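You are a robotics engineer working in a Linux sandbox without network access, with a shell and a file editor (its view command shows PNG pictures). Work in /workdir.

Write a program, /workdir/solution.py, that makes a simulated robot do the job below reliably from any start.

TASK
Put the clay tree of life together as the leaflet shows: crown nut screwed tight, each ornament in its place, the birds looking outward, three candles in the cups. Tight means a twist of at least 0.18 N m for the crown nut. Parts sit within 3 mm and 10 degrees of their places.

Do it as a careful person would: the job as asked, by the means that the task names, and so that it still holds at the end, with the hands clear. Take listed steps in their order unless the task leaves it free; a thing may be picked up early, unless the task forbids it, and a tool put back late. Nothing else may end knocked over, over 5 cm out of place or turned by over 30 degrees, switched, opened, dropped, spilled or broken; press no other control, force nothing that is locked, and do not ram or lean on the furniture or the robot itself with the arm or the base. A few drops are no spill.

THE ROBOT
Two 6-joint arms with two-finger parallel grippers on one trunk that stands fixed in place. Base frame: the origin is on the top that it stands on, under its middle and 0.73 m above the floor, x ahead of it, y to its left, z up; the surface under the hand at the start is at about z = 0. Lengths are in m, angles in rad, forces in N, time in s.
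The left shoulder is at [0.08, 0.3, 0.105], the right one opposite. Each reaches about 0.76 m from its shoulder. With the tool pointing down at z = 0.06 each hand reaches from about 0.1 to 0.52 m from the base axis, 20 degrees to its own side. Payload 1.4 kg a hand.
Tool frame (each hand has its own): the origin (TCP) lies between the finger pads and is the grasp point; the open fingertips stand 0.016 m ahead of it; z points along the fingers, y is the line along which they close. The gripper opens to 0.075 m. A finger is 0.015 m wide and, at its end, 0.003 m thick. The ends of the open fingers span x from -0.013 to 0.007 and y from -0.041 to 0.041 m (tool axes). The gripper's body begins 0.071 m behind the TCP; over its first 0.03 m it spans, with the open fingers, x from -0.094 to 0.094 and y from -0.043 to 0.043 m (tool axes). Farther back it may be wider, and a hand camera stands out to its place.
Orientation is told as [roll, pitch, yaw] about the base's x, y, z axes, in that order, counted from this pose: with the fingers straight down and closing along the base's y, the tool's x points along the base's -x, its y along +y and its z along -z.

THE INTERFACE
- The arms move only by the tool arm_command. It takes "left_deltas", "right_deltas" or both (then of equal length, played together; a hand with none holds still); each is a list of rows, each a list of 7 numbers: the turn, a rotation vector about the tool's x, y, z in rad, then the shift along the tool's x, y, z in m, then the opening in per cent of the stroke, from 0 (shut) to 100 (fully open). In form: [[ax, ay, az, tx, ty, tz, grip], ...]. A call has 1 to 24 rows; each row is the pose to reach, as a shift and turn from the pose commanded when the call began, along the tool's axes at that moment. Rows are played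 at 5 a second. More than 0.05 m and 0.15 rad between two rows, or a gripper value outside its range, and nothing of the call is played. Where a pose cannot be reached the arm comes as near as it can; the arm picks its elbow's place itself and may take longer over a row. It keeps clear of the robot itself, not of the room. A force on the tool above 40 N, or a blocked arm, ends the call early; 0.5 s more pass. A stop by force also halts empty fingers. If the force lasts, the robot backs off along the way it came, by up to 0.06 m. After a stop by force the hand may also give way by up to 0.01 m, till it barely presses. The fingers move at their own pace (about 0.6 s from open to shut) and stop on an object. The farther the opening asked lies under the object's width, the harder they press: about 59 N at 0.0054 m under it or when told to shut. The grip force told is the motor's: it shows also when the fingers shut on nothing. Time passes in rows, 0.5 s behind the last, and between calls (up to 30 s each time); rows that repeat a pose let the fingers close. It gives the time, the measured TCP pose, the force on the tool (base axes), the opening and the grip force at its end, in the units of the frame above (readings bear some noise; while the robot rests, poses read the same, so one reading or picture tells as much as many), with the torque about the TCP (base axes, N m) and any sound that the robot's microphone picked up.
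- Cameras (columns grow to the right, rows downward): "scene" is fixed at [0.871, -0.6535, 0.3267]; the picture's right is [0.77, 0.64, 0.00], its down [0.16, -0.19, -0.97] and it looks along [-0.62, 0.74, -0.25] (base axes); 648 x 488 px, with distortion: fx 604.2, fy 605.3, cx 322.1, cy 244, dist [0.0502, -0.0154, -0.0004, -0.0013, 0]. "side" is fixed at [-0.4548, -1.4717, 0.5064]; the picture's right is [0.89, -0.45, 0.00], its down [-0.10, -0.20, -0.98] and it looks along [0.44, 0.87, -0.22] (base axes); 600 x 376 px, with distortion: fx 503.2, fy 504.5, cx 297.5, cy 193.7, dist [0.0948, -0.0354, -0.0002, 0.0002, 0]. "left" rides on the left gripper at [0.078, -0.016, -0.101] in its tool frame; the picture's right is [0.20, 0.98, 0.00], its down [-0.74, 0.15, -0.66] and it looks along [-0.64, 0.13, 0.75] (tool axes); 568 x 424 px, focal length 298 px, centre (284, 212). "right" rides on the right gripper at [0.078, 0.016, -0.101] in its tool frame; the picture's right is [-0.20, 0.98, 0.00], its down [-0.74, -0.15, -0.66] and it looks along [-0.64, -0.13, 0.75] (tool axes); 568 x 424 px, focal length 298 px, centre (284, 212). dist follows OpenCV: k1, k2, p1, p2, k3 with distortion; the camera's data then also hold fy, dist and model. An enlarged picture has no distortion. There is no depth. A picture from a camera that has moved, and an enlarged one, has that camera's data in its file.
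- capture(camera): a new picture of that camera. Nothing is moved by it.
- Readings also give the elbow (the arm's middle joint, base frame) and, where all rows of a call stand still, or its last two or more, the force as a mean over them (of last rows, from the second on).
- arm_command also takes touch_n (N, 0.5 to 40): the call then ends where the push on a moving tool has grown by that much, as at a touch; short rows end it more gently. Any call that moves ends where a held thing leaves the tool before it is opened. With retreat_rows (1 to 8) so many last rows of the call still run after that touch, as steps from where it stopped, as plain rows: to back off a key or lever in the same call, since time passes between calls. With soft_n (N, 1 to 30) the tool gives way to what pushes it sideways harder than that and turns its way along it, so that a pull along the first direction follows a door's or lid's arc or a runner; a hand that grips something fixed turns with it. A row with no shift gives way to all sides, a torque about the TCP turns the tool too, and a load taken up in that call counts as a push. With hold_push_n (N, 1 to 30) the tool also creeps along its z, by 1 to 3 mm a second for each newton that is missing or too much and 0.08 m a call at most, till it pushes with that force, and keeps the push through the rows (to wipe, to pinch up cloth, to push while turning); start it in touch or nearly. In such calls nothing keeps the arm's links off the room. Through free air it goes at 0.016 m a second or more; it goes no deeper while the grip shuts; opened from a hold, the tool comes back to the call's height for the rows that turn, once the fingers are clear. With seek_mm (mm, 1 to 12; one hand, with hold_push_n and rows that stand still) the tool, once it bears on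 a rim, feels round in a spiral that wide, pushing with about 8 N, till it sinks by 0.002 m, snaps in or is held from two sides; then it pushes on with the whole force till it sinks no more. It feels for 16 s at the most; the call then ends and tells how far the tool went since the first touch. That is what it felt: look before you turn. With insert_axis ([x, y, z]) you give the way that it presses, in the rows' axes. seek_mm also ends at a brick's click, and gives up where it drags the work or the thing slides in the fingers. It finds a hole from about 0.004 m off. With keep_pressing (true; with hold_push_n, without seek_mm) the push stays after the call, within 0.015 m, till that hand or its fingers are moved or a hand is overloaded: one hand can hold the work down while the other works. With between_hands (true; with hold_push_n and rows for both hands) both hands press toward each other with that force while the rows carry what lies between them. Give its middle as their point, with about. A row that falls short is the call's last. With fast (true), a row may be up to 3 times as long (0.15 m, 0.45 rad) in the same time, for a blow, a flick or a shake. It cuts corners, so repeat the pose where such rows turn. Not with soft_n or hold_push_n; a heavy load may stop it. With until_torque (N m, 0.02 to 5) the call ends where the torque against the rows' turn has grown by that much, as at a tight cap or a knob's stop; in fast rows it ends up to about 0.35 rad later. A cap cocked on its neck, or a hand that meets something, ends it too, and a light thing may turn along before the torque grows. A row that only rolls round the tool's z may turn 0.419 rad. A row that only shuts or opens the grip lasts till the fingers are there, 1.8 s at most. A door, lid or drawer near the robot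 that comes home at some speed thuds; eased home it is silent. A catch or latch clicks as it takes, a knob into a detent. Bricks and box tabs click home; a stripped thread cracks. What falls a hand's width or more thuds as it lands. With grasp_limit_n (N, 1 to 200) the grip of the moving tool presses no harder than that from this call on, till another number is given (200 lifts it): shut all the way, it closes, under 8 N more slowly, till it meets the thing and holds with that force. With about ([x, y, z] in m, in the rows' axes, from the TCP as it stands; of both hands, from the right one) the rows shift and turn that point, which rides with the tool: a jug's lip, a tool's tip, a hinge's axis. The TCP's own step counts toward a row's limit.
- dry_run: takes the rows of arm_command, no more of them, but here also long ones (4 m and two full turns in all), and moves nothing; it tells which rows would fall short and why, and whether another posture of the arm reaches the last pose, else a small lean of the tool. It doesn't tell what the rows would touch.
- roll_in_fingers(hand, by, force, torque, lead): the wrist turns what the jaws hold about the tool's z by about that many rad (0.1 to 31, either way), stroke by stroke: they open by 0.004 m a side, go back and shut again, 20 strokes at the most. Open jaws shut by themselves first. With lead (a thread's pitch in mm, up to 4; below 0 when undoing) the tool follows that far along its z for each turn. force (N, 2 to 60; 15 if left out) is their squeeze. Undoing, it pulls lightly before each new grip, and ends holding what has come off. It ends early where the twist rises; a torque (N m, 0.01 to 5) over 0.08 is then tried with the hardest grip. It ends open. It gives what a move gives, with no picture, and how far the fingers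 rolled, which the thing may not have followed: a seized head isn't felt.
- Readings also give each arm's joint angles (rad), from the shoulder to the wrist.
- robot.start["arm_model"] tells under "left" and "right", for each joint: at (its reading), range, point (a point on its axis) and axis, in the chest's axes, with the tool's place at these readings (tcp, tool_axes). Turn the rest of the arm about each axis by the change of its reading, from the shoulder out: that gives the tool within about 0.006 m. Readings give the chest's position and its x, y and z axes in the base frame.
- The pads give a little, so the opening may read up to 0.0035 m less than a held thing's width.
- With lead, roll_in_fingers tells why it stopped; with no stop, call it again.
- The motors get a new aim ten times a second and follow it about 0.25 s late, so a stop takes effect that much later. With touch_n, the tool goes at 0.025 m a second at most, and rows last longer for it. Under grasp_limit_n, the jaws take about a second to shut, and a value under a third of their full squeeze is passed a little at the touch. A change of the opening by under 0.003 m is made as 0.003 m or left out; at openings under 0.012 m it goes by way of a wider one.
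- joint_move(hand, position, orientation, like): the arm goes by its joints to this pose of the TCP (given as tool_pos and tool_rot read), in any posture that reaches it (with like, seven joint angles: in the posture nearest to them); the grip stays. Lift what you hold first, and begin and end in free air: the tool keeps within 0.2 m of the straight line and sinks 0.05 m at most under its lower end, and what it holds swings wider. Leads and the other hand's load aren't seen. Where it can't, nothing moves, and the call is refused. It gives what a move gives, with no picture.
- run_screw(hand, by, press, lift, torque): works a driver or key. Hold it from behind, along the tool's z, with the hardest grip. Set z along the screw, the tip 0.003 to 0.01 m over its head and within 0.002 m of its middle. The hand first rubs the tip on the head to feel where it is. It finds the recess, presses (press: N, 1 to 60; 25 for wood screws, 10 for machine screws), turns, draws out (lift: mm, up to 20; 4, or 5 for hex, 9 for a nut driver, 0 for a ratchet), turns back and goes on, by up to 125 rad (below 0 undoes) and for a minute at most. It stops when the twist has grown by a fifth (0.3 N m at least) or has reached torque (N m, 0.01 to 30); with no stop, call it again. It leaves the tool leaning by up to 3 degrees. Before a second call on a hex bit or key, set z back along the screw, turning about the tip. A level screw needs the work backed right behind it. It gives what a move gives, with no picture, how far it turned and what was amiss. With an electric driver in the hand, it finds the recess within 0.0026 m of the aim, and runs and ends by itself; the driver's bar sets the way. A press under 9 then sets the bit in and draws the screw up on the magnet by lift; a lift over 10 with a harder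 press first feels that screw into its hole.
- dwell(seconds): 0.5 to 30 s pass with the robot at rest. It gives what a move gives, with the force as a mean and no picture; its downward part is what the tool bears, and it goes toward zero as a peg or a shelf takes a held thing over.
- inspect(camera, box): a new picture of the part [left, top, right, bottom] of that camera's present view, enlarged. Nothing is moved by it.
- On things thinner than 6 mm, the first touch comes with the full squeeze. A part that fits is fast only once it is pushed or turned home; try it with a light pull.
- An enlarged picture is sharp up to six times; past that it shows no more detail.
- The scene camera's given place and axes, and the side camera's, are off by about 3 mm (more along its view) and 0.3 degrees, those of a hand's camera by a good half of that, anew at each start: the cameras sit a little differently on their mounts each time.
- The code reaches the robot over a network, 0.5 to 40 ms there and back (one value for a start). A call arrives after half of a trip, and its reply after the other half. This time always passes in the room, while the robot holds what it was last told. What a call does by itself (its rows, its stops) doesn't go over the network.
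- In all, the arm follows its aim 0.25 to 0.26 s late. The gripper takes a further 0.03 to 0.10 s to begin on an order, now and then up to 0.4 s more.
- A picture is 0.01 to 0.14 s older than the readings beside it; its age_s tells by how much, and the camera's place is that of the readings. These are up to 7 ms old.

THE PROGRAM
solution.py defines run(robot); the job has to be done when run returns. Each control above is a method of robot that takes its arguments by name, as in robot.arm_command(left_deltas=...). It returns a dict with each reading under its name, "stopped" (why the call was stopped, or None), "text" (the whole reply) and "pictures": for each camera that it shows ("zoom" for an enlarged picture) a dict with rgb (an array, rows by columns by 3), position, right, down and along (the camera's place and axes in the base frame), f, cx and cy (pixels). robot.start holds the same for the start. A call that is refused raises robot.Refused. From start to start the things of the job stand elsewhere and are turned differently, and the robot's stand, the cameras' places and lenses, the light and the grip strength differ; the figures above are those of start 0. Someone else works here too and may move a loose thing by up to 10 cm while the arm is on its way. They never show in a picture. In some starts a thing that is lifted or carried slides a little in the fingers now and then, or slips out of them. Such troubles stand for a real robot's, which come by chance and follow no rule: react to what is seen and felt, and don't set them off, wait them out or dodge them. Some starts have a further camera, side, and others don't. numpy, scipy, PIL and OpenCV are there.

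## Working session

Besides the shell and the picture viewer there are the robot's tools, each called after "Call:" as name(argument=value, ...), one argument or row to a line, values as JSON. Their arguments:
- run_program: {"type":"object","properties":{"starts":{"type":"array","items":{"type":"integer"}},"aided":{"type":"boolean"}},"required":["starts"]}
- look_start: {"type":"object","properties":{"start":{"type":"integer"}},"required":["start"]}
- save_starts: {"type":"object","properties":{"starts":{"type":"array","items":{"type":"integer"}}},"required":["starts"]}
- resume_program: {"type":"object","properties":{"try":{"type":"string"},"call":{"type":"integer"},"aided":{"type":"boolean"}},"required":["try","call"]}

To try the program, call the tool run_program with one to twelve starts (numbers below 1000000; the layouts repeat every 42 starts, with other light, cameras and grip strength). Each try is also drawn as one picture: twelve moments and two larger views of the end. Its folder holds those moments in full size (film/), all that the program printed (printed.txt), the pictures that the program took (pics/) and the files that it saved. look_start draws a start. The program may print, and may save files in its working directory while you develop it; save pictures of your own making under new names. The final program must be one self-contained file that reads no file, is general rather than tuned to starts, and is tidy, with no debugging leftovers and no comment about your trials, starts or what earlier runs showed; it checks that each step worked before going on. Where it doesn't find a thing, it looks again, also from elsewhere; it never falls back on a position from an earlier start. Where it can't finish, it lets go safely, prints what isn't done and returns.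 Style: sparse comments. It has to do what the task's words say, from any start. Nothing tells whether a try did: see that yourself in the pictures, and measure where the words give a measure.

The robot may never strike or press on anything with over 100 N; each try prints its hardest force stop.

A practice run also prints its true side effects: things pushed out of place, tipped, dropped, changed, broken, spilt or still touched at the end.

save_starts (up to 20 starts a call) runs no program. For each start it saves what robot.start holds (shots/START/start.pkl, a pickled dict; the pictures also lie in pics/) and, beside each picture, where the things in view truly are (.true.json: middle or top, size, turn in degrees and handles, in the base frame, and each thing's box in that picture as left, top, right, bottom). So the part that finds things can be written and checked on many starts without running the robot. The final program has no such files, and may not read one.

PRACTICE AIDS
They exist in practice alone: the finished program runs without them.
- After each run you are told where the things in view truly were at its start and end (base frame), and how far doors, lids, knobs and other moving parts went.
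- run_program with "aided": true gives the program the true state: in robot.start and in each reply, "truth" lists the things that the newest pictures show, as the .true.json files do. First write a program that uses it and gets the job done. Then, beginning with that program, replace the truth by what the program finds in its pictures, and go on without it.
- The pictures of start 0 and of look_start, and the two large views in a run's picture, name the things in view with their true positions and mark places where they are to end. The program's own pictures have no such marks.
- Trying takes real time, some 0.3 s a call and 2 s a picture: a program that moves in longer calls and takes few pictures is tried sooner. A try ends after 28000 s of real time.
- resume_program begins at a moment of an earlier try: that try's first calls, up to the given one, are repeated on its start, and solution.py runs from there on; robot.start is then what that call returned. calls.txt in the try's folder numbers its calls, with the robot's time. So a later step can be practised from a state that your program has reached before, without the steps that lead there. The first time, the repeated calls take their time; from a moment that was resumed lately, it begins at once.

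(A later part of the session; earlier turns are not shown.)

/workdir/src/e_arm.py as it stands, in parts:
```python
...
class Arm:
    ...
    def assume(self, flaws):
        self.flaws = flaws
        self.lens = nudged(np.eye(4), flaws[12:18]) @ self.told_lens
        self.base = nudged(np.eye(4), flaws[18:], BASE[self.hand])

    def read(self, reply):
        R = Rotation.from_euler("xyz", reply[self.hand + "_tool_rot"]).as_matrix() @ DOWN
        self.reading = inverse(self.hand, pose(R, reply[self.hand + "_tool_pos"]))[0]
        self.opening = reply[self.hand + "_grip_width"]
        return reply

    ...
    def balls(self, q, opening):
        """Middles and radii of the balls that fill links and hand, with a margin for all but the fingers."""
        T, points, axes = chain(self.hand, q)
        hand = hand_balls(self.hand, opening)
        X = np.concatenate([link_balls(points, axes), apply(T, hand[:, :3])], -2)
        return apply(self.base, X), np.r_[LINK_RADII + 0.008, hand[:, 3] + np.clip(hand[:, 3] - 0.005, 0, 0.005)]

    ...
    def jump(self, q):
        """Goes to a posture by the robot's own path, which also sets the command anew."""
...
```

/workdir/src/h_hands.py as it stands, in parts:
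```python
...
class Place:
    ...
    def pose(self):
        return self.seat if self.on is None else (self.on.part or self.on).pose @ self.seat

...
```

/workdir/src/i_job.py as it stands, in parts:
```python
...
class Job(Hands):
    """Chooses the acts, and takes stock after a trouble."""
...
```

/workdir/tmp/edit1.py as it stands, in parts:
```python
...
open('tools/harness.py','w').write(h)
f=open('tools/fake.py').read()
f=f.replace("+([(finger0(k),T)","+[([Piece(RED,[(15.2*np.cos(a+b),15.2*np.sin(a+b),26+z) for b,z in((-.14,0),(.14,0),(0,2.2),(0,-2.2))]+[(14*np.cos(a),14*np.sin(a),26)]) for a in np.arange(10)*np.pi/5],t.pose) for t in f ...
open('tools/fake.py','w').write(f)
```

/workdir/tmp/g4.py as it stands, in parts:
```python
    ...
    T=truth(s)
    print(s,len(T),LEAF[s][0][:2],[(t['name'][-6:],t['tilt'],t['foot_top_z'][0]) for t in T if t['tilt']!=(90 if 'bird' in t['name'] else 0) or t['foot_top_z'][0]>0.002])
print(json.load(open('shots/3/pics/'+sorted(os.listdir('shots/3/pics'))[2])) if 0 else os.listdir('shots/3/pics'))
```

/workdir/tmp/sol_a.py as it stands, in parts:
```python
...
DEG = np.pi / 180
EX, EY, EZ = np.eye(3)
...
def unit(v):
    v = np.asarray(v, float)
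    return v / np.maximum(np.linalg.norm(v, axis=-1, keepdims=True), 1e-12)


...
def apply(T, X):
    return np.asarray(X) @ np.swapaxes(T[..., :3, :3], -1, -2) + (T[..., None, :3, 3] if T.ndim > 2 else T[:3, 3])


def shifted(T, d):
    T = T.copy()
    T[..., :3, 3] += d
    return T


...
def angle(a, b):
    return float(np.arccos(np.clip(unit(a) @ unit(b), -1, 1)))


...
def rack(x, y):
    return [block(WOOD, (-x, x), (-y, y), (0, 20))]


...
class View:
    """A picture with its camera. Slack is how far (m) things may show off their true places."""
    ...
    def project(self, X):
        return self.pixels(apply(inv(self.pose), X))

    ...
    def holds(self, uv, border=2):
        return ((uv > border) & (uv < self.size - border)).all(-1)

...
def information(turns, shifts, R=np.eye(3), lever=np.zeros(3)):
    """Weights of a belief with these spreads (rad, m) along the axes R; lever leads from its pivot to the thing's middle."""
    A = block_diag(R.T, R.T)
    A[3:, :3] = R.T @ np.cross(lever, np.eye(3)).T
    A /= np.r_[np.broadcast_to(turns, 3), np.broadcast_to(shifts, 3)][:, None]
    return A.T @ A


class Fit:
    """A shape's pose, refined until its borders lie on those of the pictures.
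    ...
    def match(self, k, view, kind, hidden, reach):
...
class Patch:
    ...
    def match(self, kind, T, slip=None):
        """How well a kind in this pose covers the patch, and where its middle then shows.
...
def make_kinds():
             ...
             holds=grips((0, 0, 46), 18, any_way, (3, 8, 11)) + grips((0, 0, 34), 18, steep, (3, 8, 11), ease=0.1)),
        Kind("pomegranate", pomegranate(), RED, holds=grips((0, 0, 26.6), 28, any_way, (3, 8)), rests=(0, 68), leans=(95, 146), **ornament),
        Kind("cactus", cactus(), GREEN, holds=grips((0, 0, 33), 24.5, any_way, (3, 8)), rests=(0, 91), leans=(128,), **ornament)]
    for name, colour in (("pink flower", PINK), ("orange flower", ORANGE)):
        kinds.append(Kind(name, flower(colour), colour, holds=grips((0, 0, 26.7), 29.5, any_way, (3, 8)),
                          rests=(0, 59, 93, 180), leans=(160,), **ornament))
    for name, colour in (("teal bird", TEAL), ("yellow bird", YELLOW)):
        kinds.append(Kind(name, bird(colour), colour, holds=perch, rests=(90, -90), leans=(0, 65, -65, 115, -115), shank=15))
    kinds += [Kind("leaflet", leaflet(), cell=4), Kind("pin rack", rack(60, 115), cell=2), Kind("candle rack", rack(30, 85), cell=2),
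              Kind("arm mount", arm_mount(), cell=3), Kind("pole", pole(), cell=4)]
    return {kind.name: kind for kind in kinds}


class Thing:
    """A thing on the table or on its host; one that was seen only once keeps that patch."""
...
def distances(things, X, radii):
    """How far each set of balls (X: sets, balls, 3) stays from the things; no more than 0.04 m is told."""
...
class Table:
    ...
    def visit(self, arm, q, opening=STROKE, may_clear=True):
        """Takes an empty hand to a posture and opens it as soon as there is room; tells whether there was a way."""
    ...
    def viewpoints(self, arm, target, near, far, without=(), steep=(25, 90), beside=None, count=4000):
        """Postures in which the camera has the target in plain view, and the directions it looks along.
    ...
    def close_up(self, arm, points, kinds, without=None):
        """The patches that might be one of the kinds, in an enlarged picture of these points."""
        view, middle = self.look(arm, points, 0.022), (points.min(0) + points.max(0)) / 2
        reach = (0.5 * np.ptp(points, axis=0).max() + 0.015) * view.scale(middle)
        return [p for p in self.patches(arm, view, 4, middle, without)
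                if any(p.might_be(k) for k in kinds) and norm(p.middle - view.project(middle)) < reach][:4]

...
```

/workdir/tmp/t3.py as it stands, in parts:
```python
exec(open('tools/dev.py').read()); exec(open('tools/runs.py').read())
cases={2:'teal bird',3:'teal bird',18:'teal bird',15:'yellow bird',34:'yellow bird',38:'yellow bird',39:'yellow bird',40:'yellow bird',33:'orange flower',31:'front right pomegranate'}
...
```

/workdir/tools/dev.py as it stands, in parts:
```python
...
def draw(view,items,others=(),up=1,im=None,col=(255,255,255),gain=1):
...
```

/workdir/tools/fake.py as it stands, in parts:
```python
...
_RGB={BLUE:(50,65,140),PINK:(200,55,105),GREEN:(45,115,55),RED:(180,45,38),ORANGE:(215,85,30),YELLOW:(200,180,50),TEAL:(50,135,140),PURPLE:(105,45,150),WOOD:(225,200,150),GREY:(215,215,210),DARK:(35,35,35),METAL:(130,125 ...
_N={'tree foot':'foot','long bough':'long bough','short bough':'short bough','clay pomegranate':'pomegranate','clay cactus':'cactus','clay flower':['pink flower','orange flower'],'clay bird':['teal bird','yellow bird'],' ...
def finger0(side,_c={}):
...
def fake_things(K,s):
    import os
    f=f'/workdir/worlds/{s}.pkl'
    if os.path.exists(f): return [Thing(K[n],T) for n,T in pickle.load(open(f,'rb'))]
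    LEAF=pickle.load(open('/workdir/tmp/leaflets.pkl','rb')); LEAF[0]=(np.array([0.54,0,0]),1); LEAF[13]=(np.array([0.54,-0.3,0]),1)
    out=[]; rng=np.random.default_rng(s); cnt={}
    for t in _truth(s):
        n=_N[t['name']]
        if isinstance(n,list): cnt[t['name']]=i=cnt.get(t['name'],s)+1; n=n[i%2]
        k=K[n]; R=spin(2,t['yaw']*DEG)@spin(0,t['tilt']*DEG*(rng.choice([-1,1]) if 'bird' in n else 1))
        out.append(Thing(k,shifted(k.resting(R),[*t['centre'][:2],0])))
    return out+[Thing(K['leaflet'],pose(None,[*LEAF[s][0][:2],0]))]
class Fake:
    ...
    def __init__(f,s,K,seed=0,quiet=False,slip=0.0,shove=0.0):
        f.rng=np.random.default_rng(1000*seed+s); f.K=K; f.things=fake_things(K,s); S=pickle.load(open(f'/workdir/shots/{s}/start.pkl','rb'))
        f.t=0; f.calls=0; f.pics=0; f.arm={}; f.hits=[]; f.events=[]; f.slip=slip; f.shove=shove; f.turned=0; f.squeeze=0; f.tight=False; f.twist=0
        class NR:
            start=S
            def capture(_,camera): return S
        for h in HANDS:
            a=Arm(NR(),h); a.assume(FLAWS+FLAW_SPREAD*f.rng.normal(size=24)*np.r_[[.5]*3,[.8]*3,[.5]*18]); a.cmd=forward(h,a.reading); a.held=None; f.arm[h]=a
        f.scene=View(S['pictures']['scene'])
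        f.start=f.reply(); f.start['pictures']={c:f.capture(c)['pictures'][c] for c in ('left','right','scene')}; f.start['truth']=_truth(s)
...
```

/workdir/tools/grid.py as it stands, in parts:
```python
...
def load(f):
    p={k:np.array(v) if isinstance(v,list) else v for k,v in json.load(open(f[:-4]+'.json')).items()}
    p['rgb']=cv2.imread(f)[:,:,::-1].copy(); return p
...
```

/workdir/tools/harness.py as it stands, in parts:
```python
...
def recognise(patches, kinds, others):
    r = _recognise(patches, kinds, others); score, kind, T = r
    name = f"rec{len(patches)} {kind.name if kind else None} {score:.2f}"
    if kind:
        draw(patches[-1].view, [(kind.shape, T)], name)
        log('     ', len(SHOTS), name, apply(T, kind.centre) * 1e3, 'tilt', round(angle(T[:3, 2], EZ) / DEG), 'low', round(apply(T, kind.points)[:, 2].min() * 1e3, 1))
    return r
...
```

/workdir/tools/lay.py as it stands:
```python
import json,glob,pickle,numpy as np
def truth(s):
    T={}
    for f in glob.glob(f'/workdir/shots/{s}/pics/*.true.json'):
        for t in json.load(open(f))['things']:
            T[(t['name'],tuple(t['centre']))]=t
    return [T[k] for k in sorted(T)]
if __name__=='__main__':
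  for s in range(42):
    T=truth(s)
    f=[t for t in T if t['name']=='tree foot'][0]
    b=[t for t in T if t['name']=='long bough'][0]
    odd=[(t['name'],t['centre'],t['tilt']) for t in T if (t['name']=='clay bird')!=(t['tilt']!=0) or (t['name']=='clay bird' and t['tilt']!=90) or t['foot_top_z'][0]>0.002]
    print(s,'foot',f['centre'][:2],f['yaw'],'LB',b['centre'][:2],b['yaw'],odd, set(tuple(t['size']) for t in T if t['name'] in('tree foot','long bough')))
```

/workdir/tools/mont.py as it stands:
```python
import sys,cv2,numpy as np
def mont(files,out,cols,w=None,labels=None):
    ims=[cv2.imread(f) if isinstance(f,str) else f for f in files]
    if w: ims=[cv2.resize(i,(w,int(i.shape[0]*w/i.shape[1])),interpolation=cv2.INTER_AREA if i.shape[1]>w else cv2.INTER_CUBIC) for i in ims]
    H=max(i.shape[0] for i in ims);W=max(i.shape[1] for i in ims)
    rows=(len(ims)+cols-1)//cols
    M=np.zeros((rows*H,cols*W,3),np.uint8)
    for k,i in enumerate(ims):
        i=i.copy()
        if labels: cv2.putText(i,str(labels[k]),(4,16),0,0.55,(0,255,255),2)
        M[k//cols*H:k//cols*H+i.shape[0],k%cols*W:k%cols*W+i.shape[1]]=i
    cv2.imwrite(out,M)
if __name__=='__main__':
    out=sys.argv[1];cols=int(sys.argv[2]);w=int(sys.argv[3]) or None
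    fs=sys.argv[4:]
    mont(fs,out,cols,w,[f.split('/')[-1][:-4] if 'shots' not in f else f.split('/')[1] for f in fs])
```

View /workdir/tmp/m1.png

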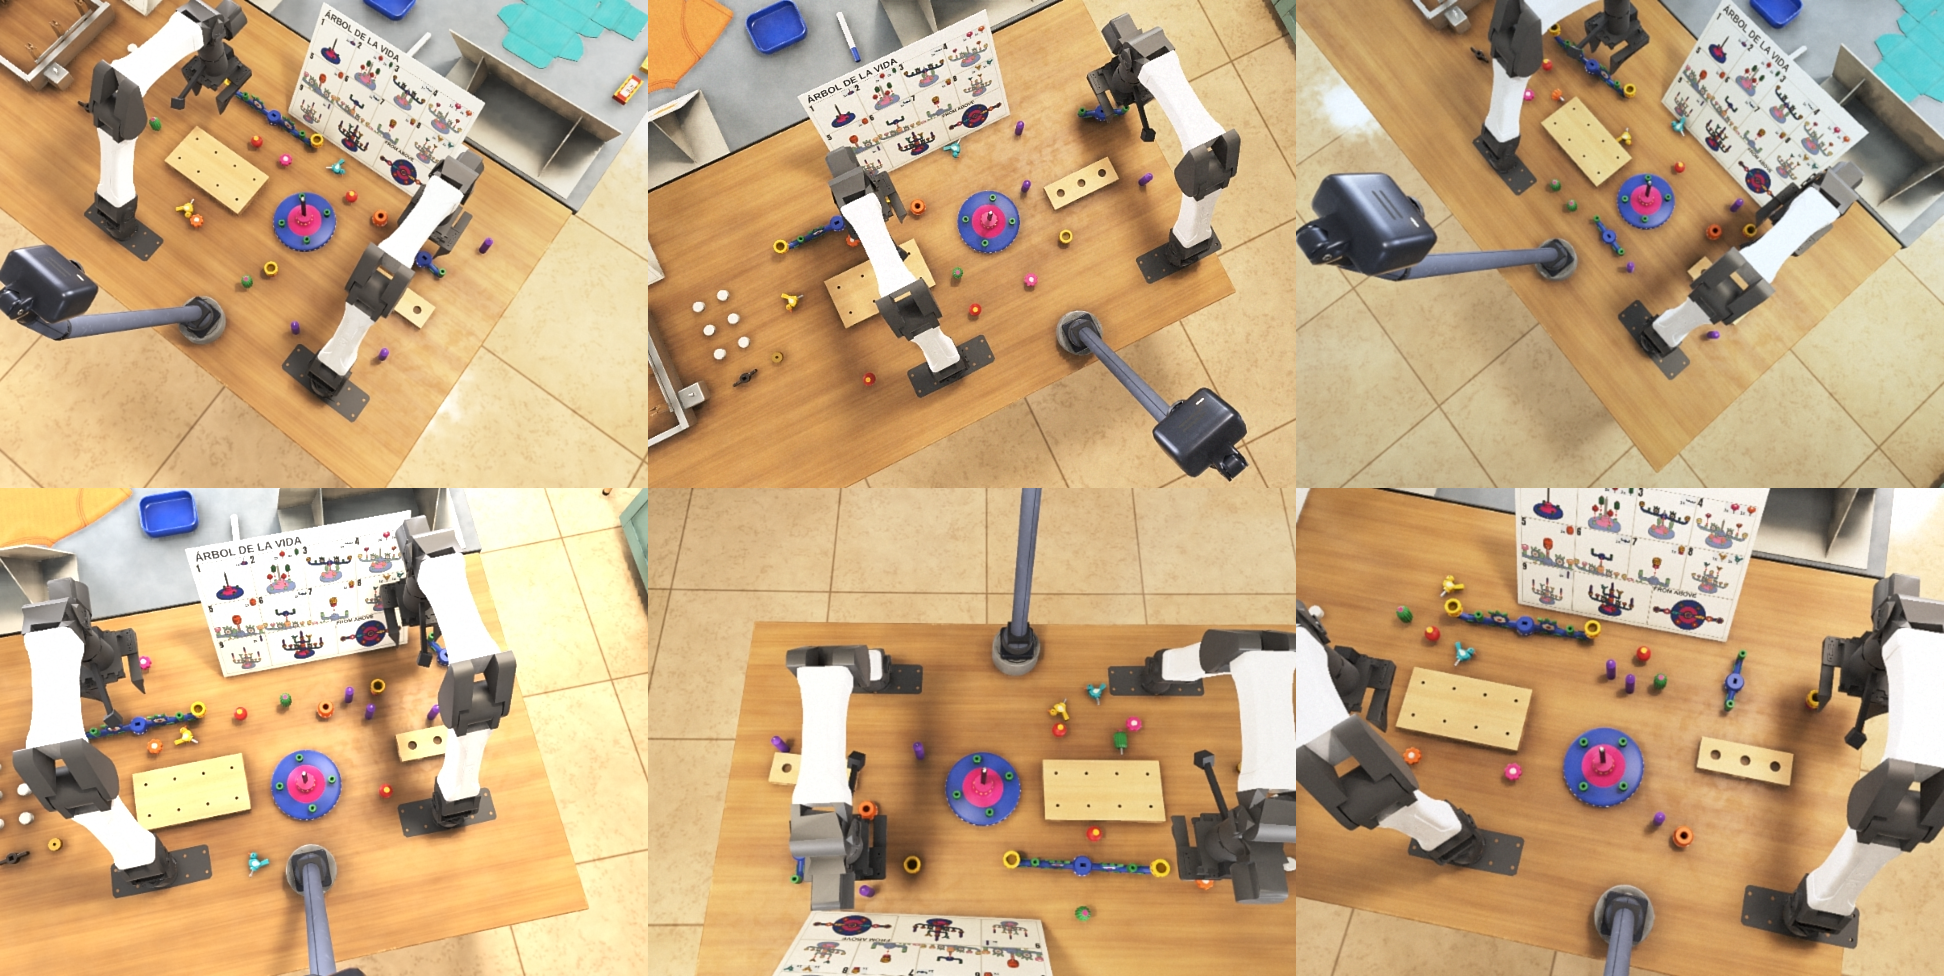

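```bash
cd /workdir && cat > tmp/t4.py <<'E'
exec(open('tools/dev.py').read()); from lay import truth
K={n:rack(*v) for n,v in (('pin rack',(60,115)),('candle rack',(30,85)))}
out={}; ims=[]
for s in range(42):
    S=pickle.load(open(f'shots/{s}/start.pkl','rb')); views=[]
    for c in ('scene','left','right'):
        p=dict(S['pictures'][c])
        if p.get('dist') is not None:
            A=np.array([[p['f'],0,p['cx']],[0,p.get('fy',p['f']),p['cy']],[0,0,1]]); B=A.copy(); B[1,1]=p['f']
            p['rgb']=cv2.undistort(np.asarray(p['rgb']),A,np.array(p['dist']),None,B)
        views.append(View(p))
    foot_=[t for t in truth(s) if t['name']=='tree foot'][0]['centre']; parts=np.array([t['centre'] for t in truth(s) if t['foot_top_z'][0]<0.003 and abs(t['tilt']) in (0,90)])
    v=views[0]; im=v.rgb[:,:,::-1].astype(np.uint8).copy(); out[s]={}
    for name,sg in (('pin rack',1),('candle rack',-1)):
        P=K[name][0].points; (x0,y0,_),(x1,y1,top)=P.min(0),P.max(0)
        corners=np.array([(x0,y0,top),(x0,y1,top),(x1,y1,top),(x1,y0,top)])
        spots=np.mgrid[0.22:0.42:0.005,-0.75:0.55:0.005,0:1].reshape(3,-1).T
        dy=(spots[:,1]-foot_[1])*sg; spots=spots[(dy>y1+0.06)&(dy<0.45)]
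        spots=spots[~((np.abs(spots[:,None,0]-parts[:,0])<x1)&(np.abs(spots[:,None,1]-parts[:,1])<y1)).any(1)]
        share=np.linspace(.08,.92,9)[:,None,None]; sides=np.roll(corners,-1,0)-corners; rim=(corners+share*sides).reshape(-1,3); ow=np.tile(unit(np.roll(sides,1,0)),(9,1))
        tot=0;cnt=0.5
        for w in views:
            X=spots[:,None]+np.vstack([rim-.007*ow,rim+.007*ow]); uv=w.project(X); at=np.clip(uv,0,w.size-1).astype(int); rgb=w.rgb[at[...,1],at[...,0]]
            ok=w.holds(uv)&(apply(inv(w.pose),X)[...,2]>.1)&((rgb[...,0]-rgb[...,2])>0.12*rgb[...,0])&(rgb[...,0]>70)&(rgb[...,1]>0.5*rgb[...,0])
            g=rgb[...,1]; a,b=np.split(g,2,1); ok=np.logical_and(*np.split(ok,2,1)); tot=tot+ok*np.clip(8*(a-b)/(a+b+1),-1,1); cnt=cnt+ok
        sc=(tot/cnt).mean(1); k=np.argmax(sc); out[s][name]=spots[k]
        cv2.polylines(im,[v.project(corners+spots[k]).astype(np.int32)],True,(255,0,0),2)
        print(s,name,spots[k],sc[k].round(2),end=' | ')
    print()
    c=v.project(np.array([.3,foot_[1],0])).astype(int); cv2.putText(im,str(s),(10,40),0,1.3,(0,0,255),3); ims.append(cv2.resize(im,(324,244)))
pickle.dump(out,open('tmp/racks.pkl','wb'))
cv2.imwrite('tmp/m1.png',np.vstack([np.hstack(ims[k:k+6]) for k in range(0,42,6)]))
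E
python tmp/t4.py
```

```text
0 pin rack [0.3  0.27 0.  ] 0.62 | 0 candle rack [ 0.31 -0.27  0.  ] 0.54 | 
1 pin rack [0.31 0.17 0.  ] 0.69 | 1 candle rack [ 0.38 -0.4   0.  ] 0.38 | 
2 pin rack [0.32 0.33 0.  ] 0.48 | 2 candle rack [ 0.31 -0.16  0.  ] 0.66 | 
3 pin rack [0.31 0.21 0.  ] 0.7 | 3 candle rack [ 0.31 -0.32  0.  ] 0.34 | 
4 pin rack [0.27 0.21 0.  ] 0.67 | 4 candle rack [ 0.28 -0.32  0.  ] 0.37 | 
5 pin rack [0.3  0.07 0.  ] 0.67 | 5 candle rack [ 0.31 -0.46  0.  ] 0.48 | 
6 pin rack [0.25 0.21 0.  ] 0.67 | 6 candle rack [ 0.26 -0.33  0.  ] 0.35 | 
7 pin rack [0.32 0.15 0.  ] 0.4 | 7 candle rack [ 0.33 -0.39  0.  ] 0.51 | 
8 pin rack [0.3  0.26 0.  ] 0.69 | 8 candle rack [ 0.3  -0.27  0.  ] 0.56 | 
9 pin rack [0.24 0.31 0.  ] 0.43 | 9 candle rack [ 0.25 -0.21  0.  ] 0.65 | 
10 pin rack [0.3  0.27 0.  ] 0.63 | 10 candle rack [ 0.32 -0.26  0.  ] 0.64 | 
11 pin rack [0.3  0.17 0.  ] 0.67 | 11 candle rack [ 0.31 -0.36  0.  ] 0.5 | 
12 pin rack [0.3  0.26 0.  ] 0.52 | 12 candle rack [ 0.3  -0.27  0.  ] 0.66 | 
13 pin rack [ 0.32 -0.06  0.  ] 0.13 | 13 candle rack [ 0.31 -0.57  0.  ] 0.67 | 
14 pin rack [0.32 0.27 0.  ] 0.65 | 14 candle rack [ 0.3  -0.26  0.  ] 0.49 | 
15 pin rack [0.31 0.37 0.  ] 0.63 | 15 candle rack [ 0.31 -0.16  0.  ] 0.67 | 
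16 pin rack [0.26 0.26 0.  ] 0.54 | 16 candle rack [ 0.26 -0.27  0.  ] 0.66 | 
17 pin rack [0.3  0.06 0.  ] 0.67 | 17 candle rack [ 0.32 -0.47  0.  ] 0.5 | 
18 pin rack [0.26 0.21 0.  ] 0.67 | 18 candle rack [ 0.42 -0.41  0.  ] 0.25 | 
19 pin rack [0.32 0.16 0.  ] 0.69 | 19 candle rack [ 0.32 -0.31  0.  ] 0.34 | 
20 pin rack [0.3  0.36 0.  ] 0.47 | 20 candle rack [ 0.3  -0.17  0.  ] 0.67 | 
21 pin rack [ 0.3  -0.15  0.  ] 0.67 | 21 candle rack [ 0.31 -0.67  0.  ] 0.56 | 
22 pin rack [0.31 0.17 0.  ] 0.69 | 22 candle rack [ 0.33 -0.33  0.  ] 0.31 | 
23 pin rack [0.29 0.07 0.  ] 0.67 | 23 candle rack [ 0.3  -0.46  0.  ] 0.42 | 
24 pin rack [0.3  0.27 0.  ] 0.56 | 24 candle rack [ 0.3  -0.26  0.  ] 0.44 | 
25 pin rack [0.25 0.11 0.  ] 0.67 | 25 candle rack [ 0.26 -0.41  0.  ] 0.24 | 
26 pin rack [0.3  0.27 0.  ] 0.59 | 26 candle rack [ 0.3  -0.26  0.  ] 0.62 | 
27 pin rack [0.3  0.06 0.  ] 0.67 | 27 candle rack [ 0.31 -0.47  0.  ] 0.38 | 
28 pin rack [0.3  0.36 0.  ] 0.5 | 28 candle rack [ 0.29 -0.17  0.  ] 0.67 | 
29 pin rack [0.3  0.27 0.  ] 0.68 | 29 candle rack [ 0.31 -0.27  0.  ] 0.43 | 
30 pin rack [0.31 0.2  0.  ] 0.54 | 30 candle rack [ 0.32 -0.35  0.  ] 0.54 | 
31 pin rack [0.31 0.16 0.  ] 0.69 | 31 candle rack [ 0.31 -0.38  0.  ] 0.28 | 
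32 pin rack [0.25 0.12 0.  ] 0.67 | 32 candle rack [ 0.26 -0.4   0.  ] 0.38 | 
33 pin rack [0.3  0.27 0.  ] 0.54 | 33 candle rack [ 0.32 -0.27  0.  ] 0.67 | 
34 pin rack [0.23 0.21 0.  ] 0.34 | 34 candle rack [ 0.34 -0.33  0.  ] 0.23 | 
35 pin rack [0.3  0.26 0.  ] 0.67 | 35 candle rack [ 0.32 -0.27  0.  ] 0.38 | 
36 pin rack [0.3  0.37 0.  ] 0.73 | 36 candle rack [ 0.3  -0.16  0.  ] 0.67 | 
37 pin rack [0.31 0.07 0.  ] 0.67 | 37 candle rack [ 0.31 -0.46  0.  ] 0.43 | 
38 pin rack [0.3  0.17 0.  ] 0.68 | 38 candle rack [ 0.27 -0.4   0.  ] 0.26 | 
39 pin rack [0.3  0.37 0.  ] 0.58 | 39 candle rack [ 0.31 -0.17  0.  ] 0.66 | 
40 pin rack [0.3  0.17 0.  ] 0.68 | 40 candle rack [ 0.3  -0.36  0.  ] 0.41 | 
41 pin rack [0.32 0.26 0.  ] 0.65 | 41 candle rack [ 0.32 -0.27  0.  ] 0.59 | 
```

View /workdir/tmp/m1.png

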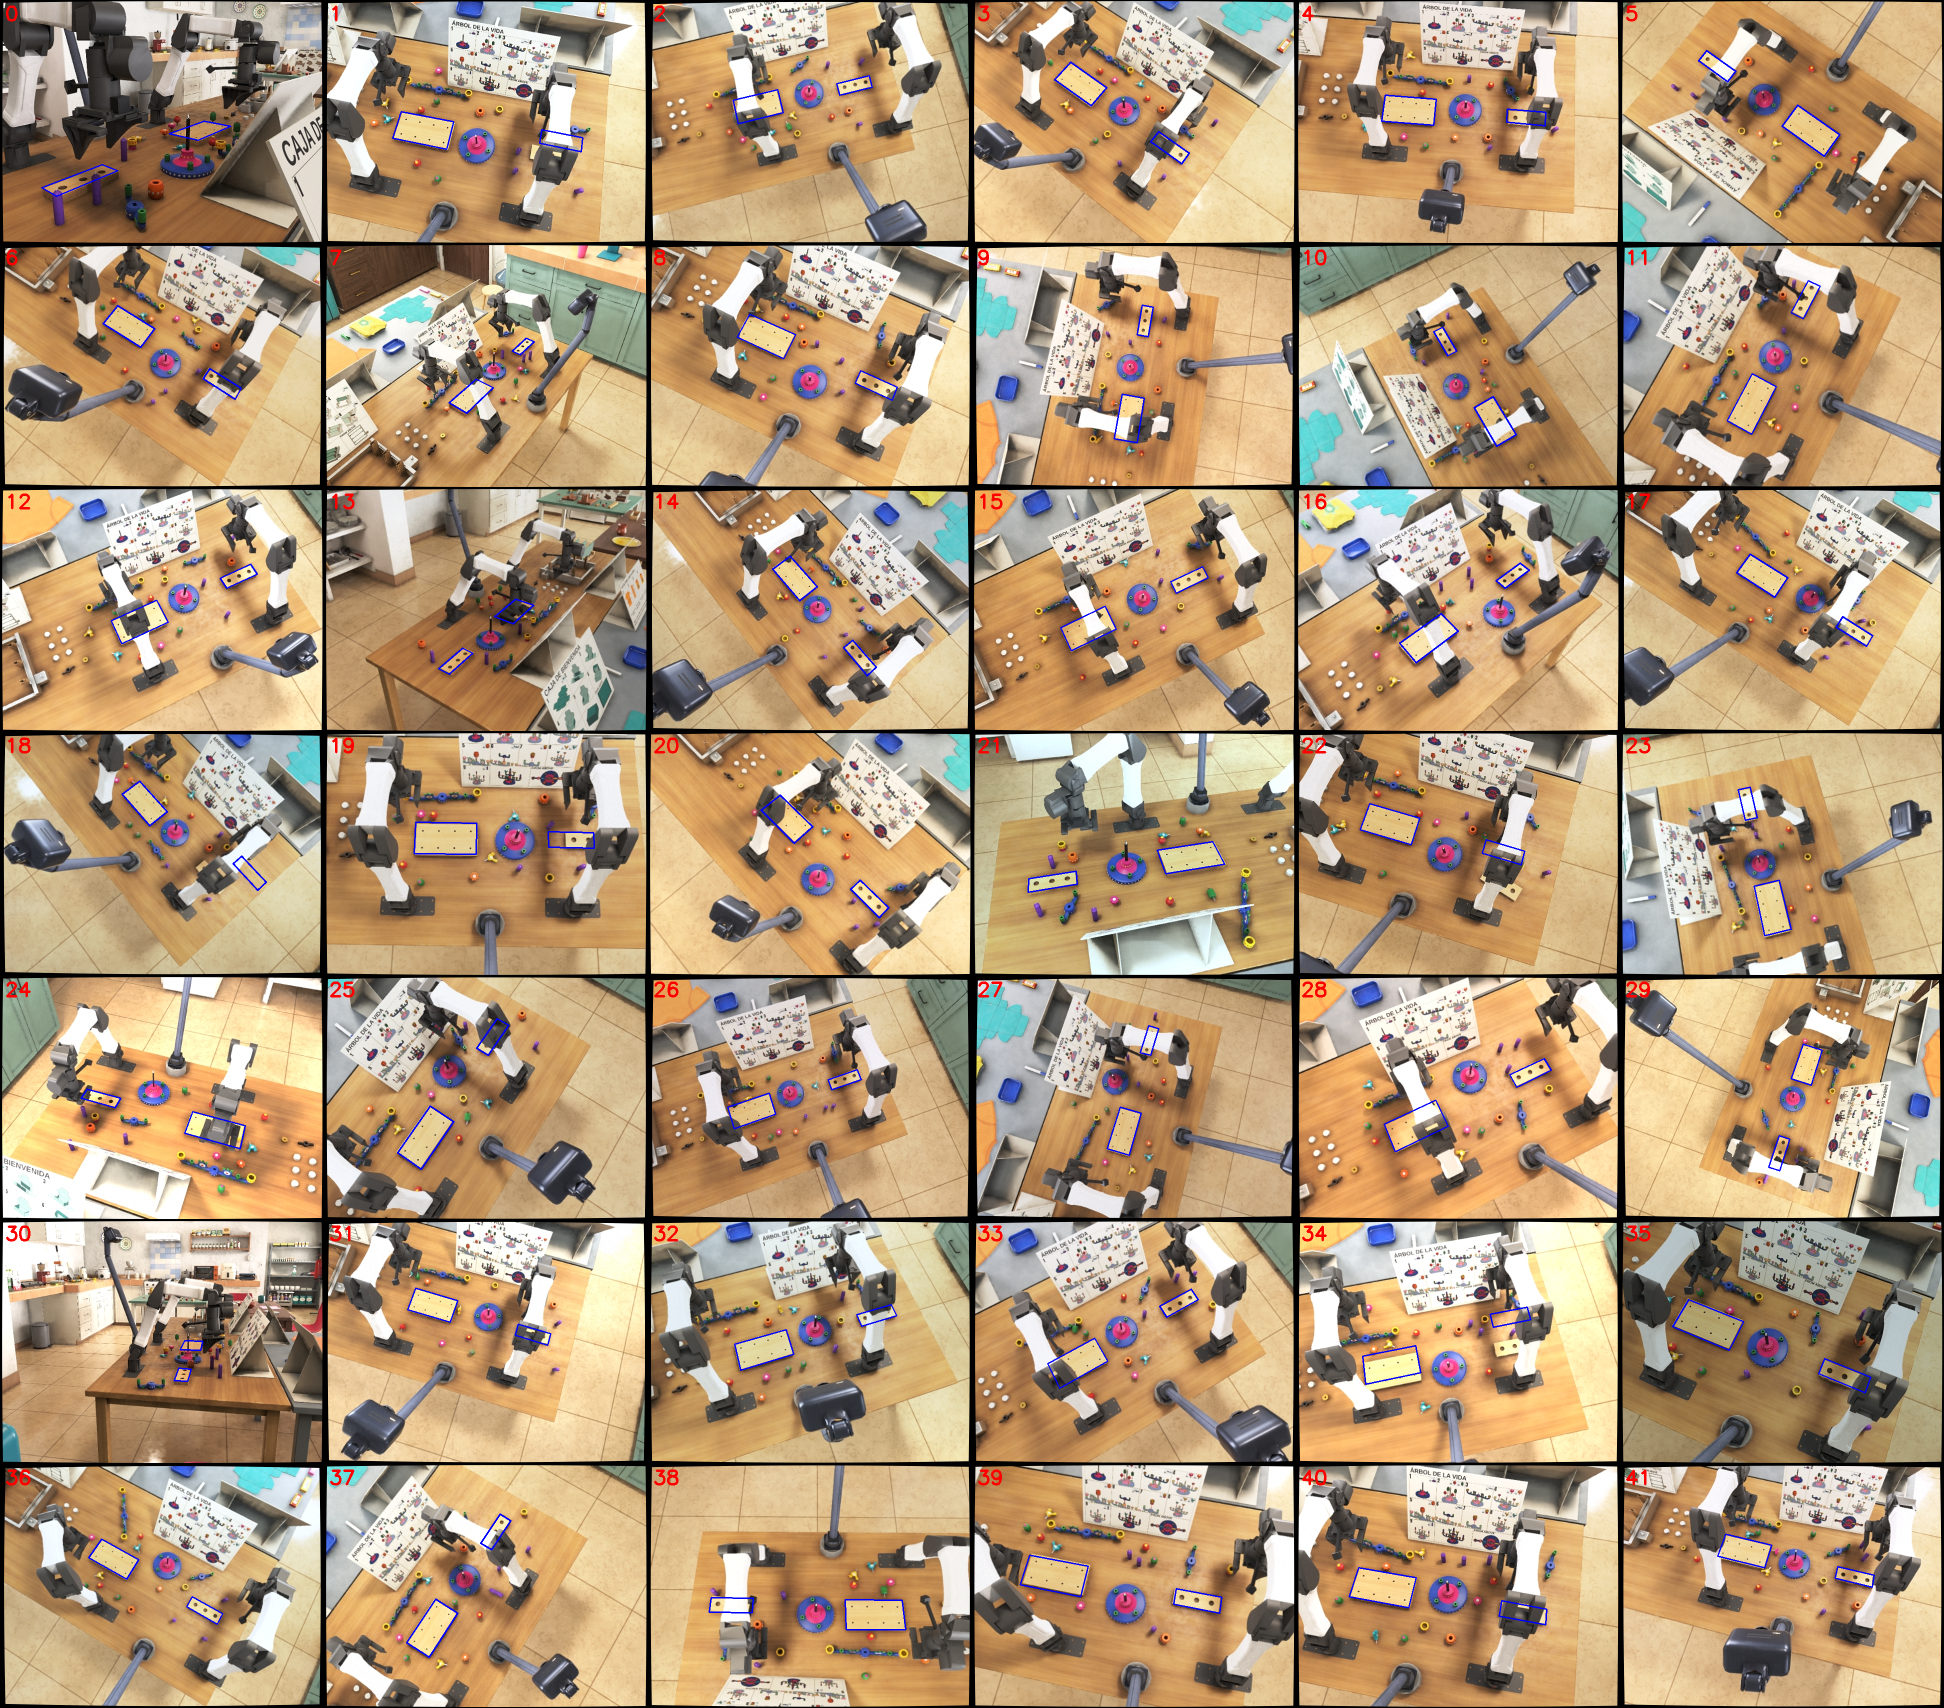

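```bash
cd /workdir && python - <<'E'
import pickle,numpy as np,sys
R=pickle.load(open('tmp/racks.pkl','rb'))
R[34]['pin rack']=np.array([.205,.21,0]); R[7]['pin rack']=np.array([.30,.15,0]); R[13]['pin rack']=np.array([.31,-.04,0])
for s in (1,3,4,6,18,19,22,25,31,32,34,38): R[s]['candle rack']=R[s]['pin rack']+[0.005,-0.53,0]
pickle.dump(R,open('tmp/racks.pkl','wb'))
s=open('tools/fake.py').read()
s=s.replace("    return out+[Thing(K['leaflet']","""    for n,p in pickle.load(open('/workdir/tmp/racks.pkl','rb'))[s].items():
        for d in sorted(itertools.product(np.arange(-6,7)*.003,repeat=2),key=norm):
            r=Thing(K[n],pose(None,p+[*d,0]))
            if min(distances([r],t.balls[None],0.)[0] for t in out if not(s==24 and 'bird' in t.kind.name and t.pose[2,2]>.9))>0.001: break
        out.append(r)
    return out+[Thing(K['leaflet']""")
open('tools/fake.py','w').write(s)
E
sed -n 55,70p tmp/b_a/6.log; cat > tmp/t5.py <<'E'
exec(open('tools/dev.py').read()); exec(open('tools/fake.py').read())
K=make_kinds(); F=Fake(6,K); t=[t for t in F.things if t.kind.name=='pink flower'][0]; print(t.centre)
job=Job(F)
for a in job.arms: a.assume(F.arm[a.hand].flaws); a.jump(a.home)
job.things=[job.foot]; arm=job.arms[0]; P=[]; ims=[]
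for k in range(4):
    Q,rays=job.viewpoints(arm,t.centre,.22,.5,[],(35,90)); job.visit(arm,Q[k])
    p=job.close_up(arm,t.points,[t.kind])[0]; P.append(p)
    for rest in (0,3):
        T=shifted(t.kind.rests[rest],t.centre*[1,1,0]); f=Fit([p.view],t.kind,T,information([.1,.1,.3],[.01,.01,.001]),[],(5,3,2,1))
        print(k,rest,round(p.match(t.kind,T)[0],2),round(f.score,2),round(p.match(t.kind,f.pose,f.slips[0,:2])[0],2))
    sc,kind,T=recognise([p],[t.kind],[]); print(sc,angle(T[:3,2],EZ)/DEG); ims.append(draw(p.view,[(kind.shape,T)]))
cv2.imwrite('tmp/m1.png',np.hstack(ims)[::2,::2])
E
python tmp/t5.py
```

```text
      27 rec1 short bough 0.89 [346.3 -86.4  20.6] tilt 0 low -0.2
      28 rec1 cactus 0.07 [344.4 -64.   12.8] tilt 91 low -0.1
      29 rec1 crown nut 0.30 [430.5 154.   15.3] tilt 78 low 0.1
      30 rec1 crown nut 0.83 [421.7 140.7  18.4] tilt 2 low 1.0
      31 rec1 short bough 0.24 [423.1 186.2  20.9] tilt 2 low -0.4
      32 rec1 bead 0.98 [ 391.2 -201.8   18. ] tilt 0 low -0.0
      33 rec1 crown nut 0.95 [415.  -84.7  17. ] tilt 0 low -0.1
      34 rec1 pink flower 0.77 [416.6  41.2  19.1] tilt 178 low 1.3
      35 rec1 candle 0.96 [  69.7 -122.1   34. ] tilt 0 low -0.0
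      36 rec2 short bough 0.90 [346.3 -86.3  20.5] tilt 0 low -0.3
      37 rec2 crown nut 0.51 [410.5 130.1  38.5] tilt 1 low 21.4
      38 rec2 crown nut 0.83 [410.4 129.9  36.2] tilt 0 low 19.1
      39 rec2 yellow bird 0.46 [420.7 -92.   20.5] tilt 116 low 3.6
      40 rec2 pink flower 0.80 [407.3  36.2  34.9] tilt 179 low 17.1
      41 rec1 long bough 0.40 [417.1 283.8  31.5] tilt 7 low -12.9
      42 rec1 long bough 0.66 [415.9 264.4  31.2] tilt 0 low -0.1
[0.42 0.03 0.02]
0 0 0.84 0.39 0.85
0 3 0.74 0.09 0.32
0.7454472207618451 178.05608255862273
1 0 0.84 0.92 0.95
1 3 0.74 0.11 0.31
0.9689600367238551 0.06078061678921056
2 0 0.85 0.52 0.87
2 3 0.76 0.11 0.31
0.823004940596429 0.7491032175456979
3 0 0.82 0.85 0.93
3 3 0.74 0.09 0.29
0.9403895066275267 0.25504452185817494
```

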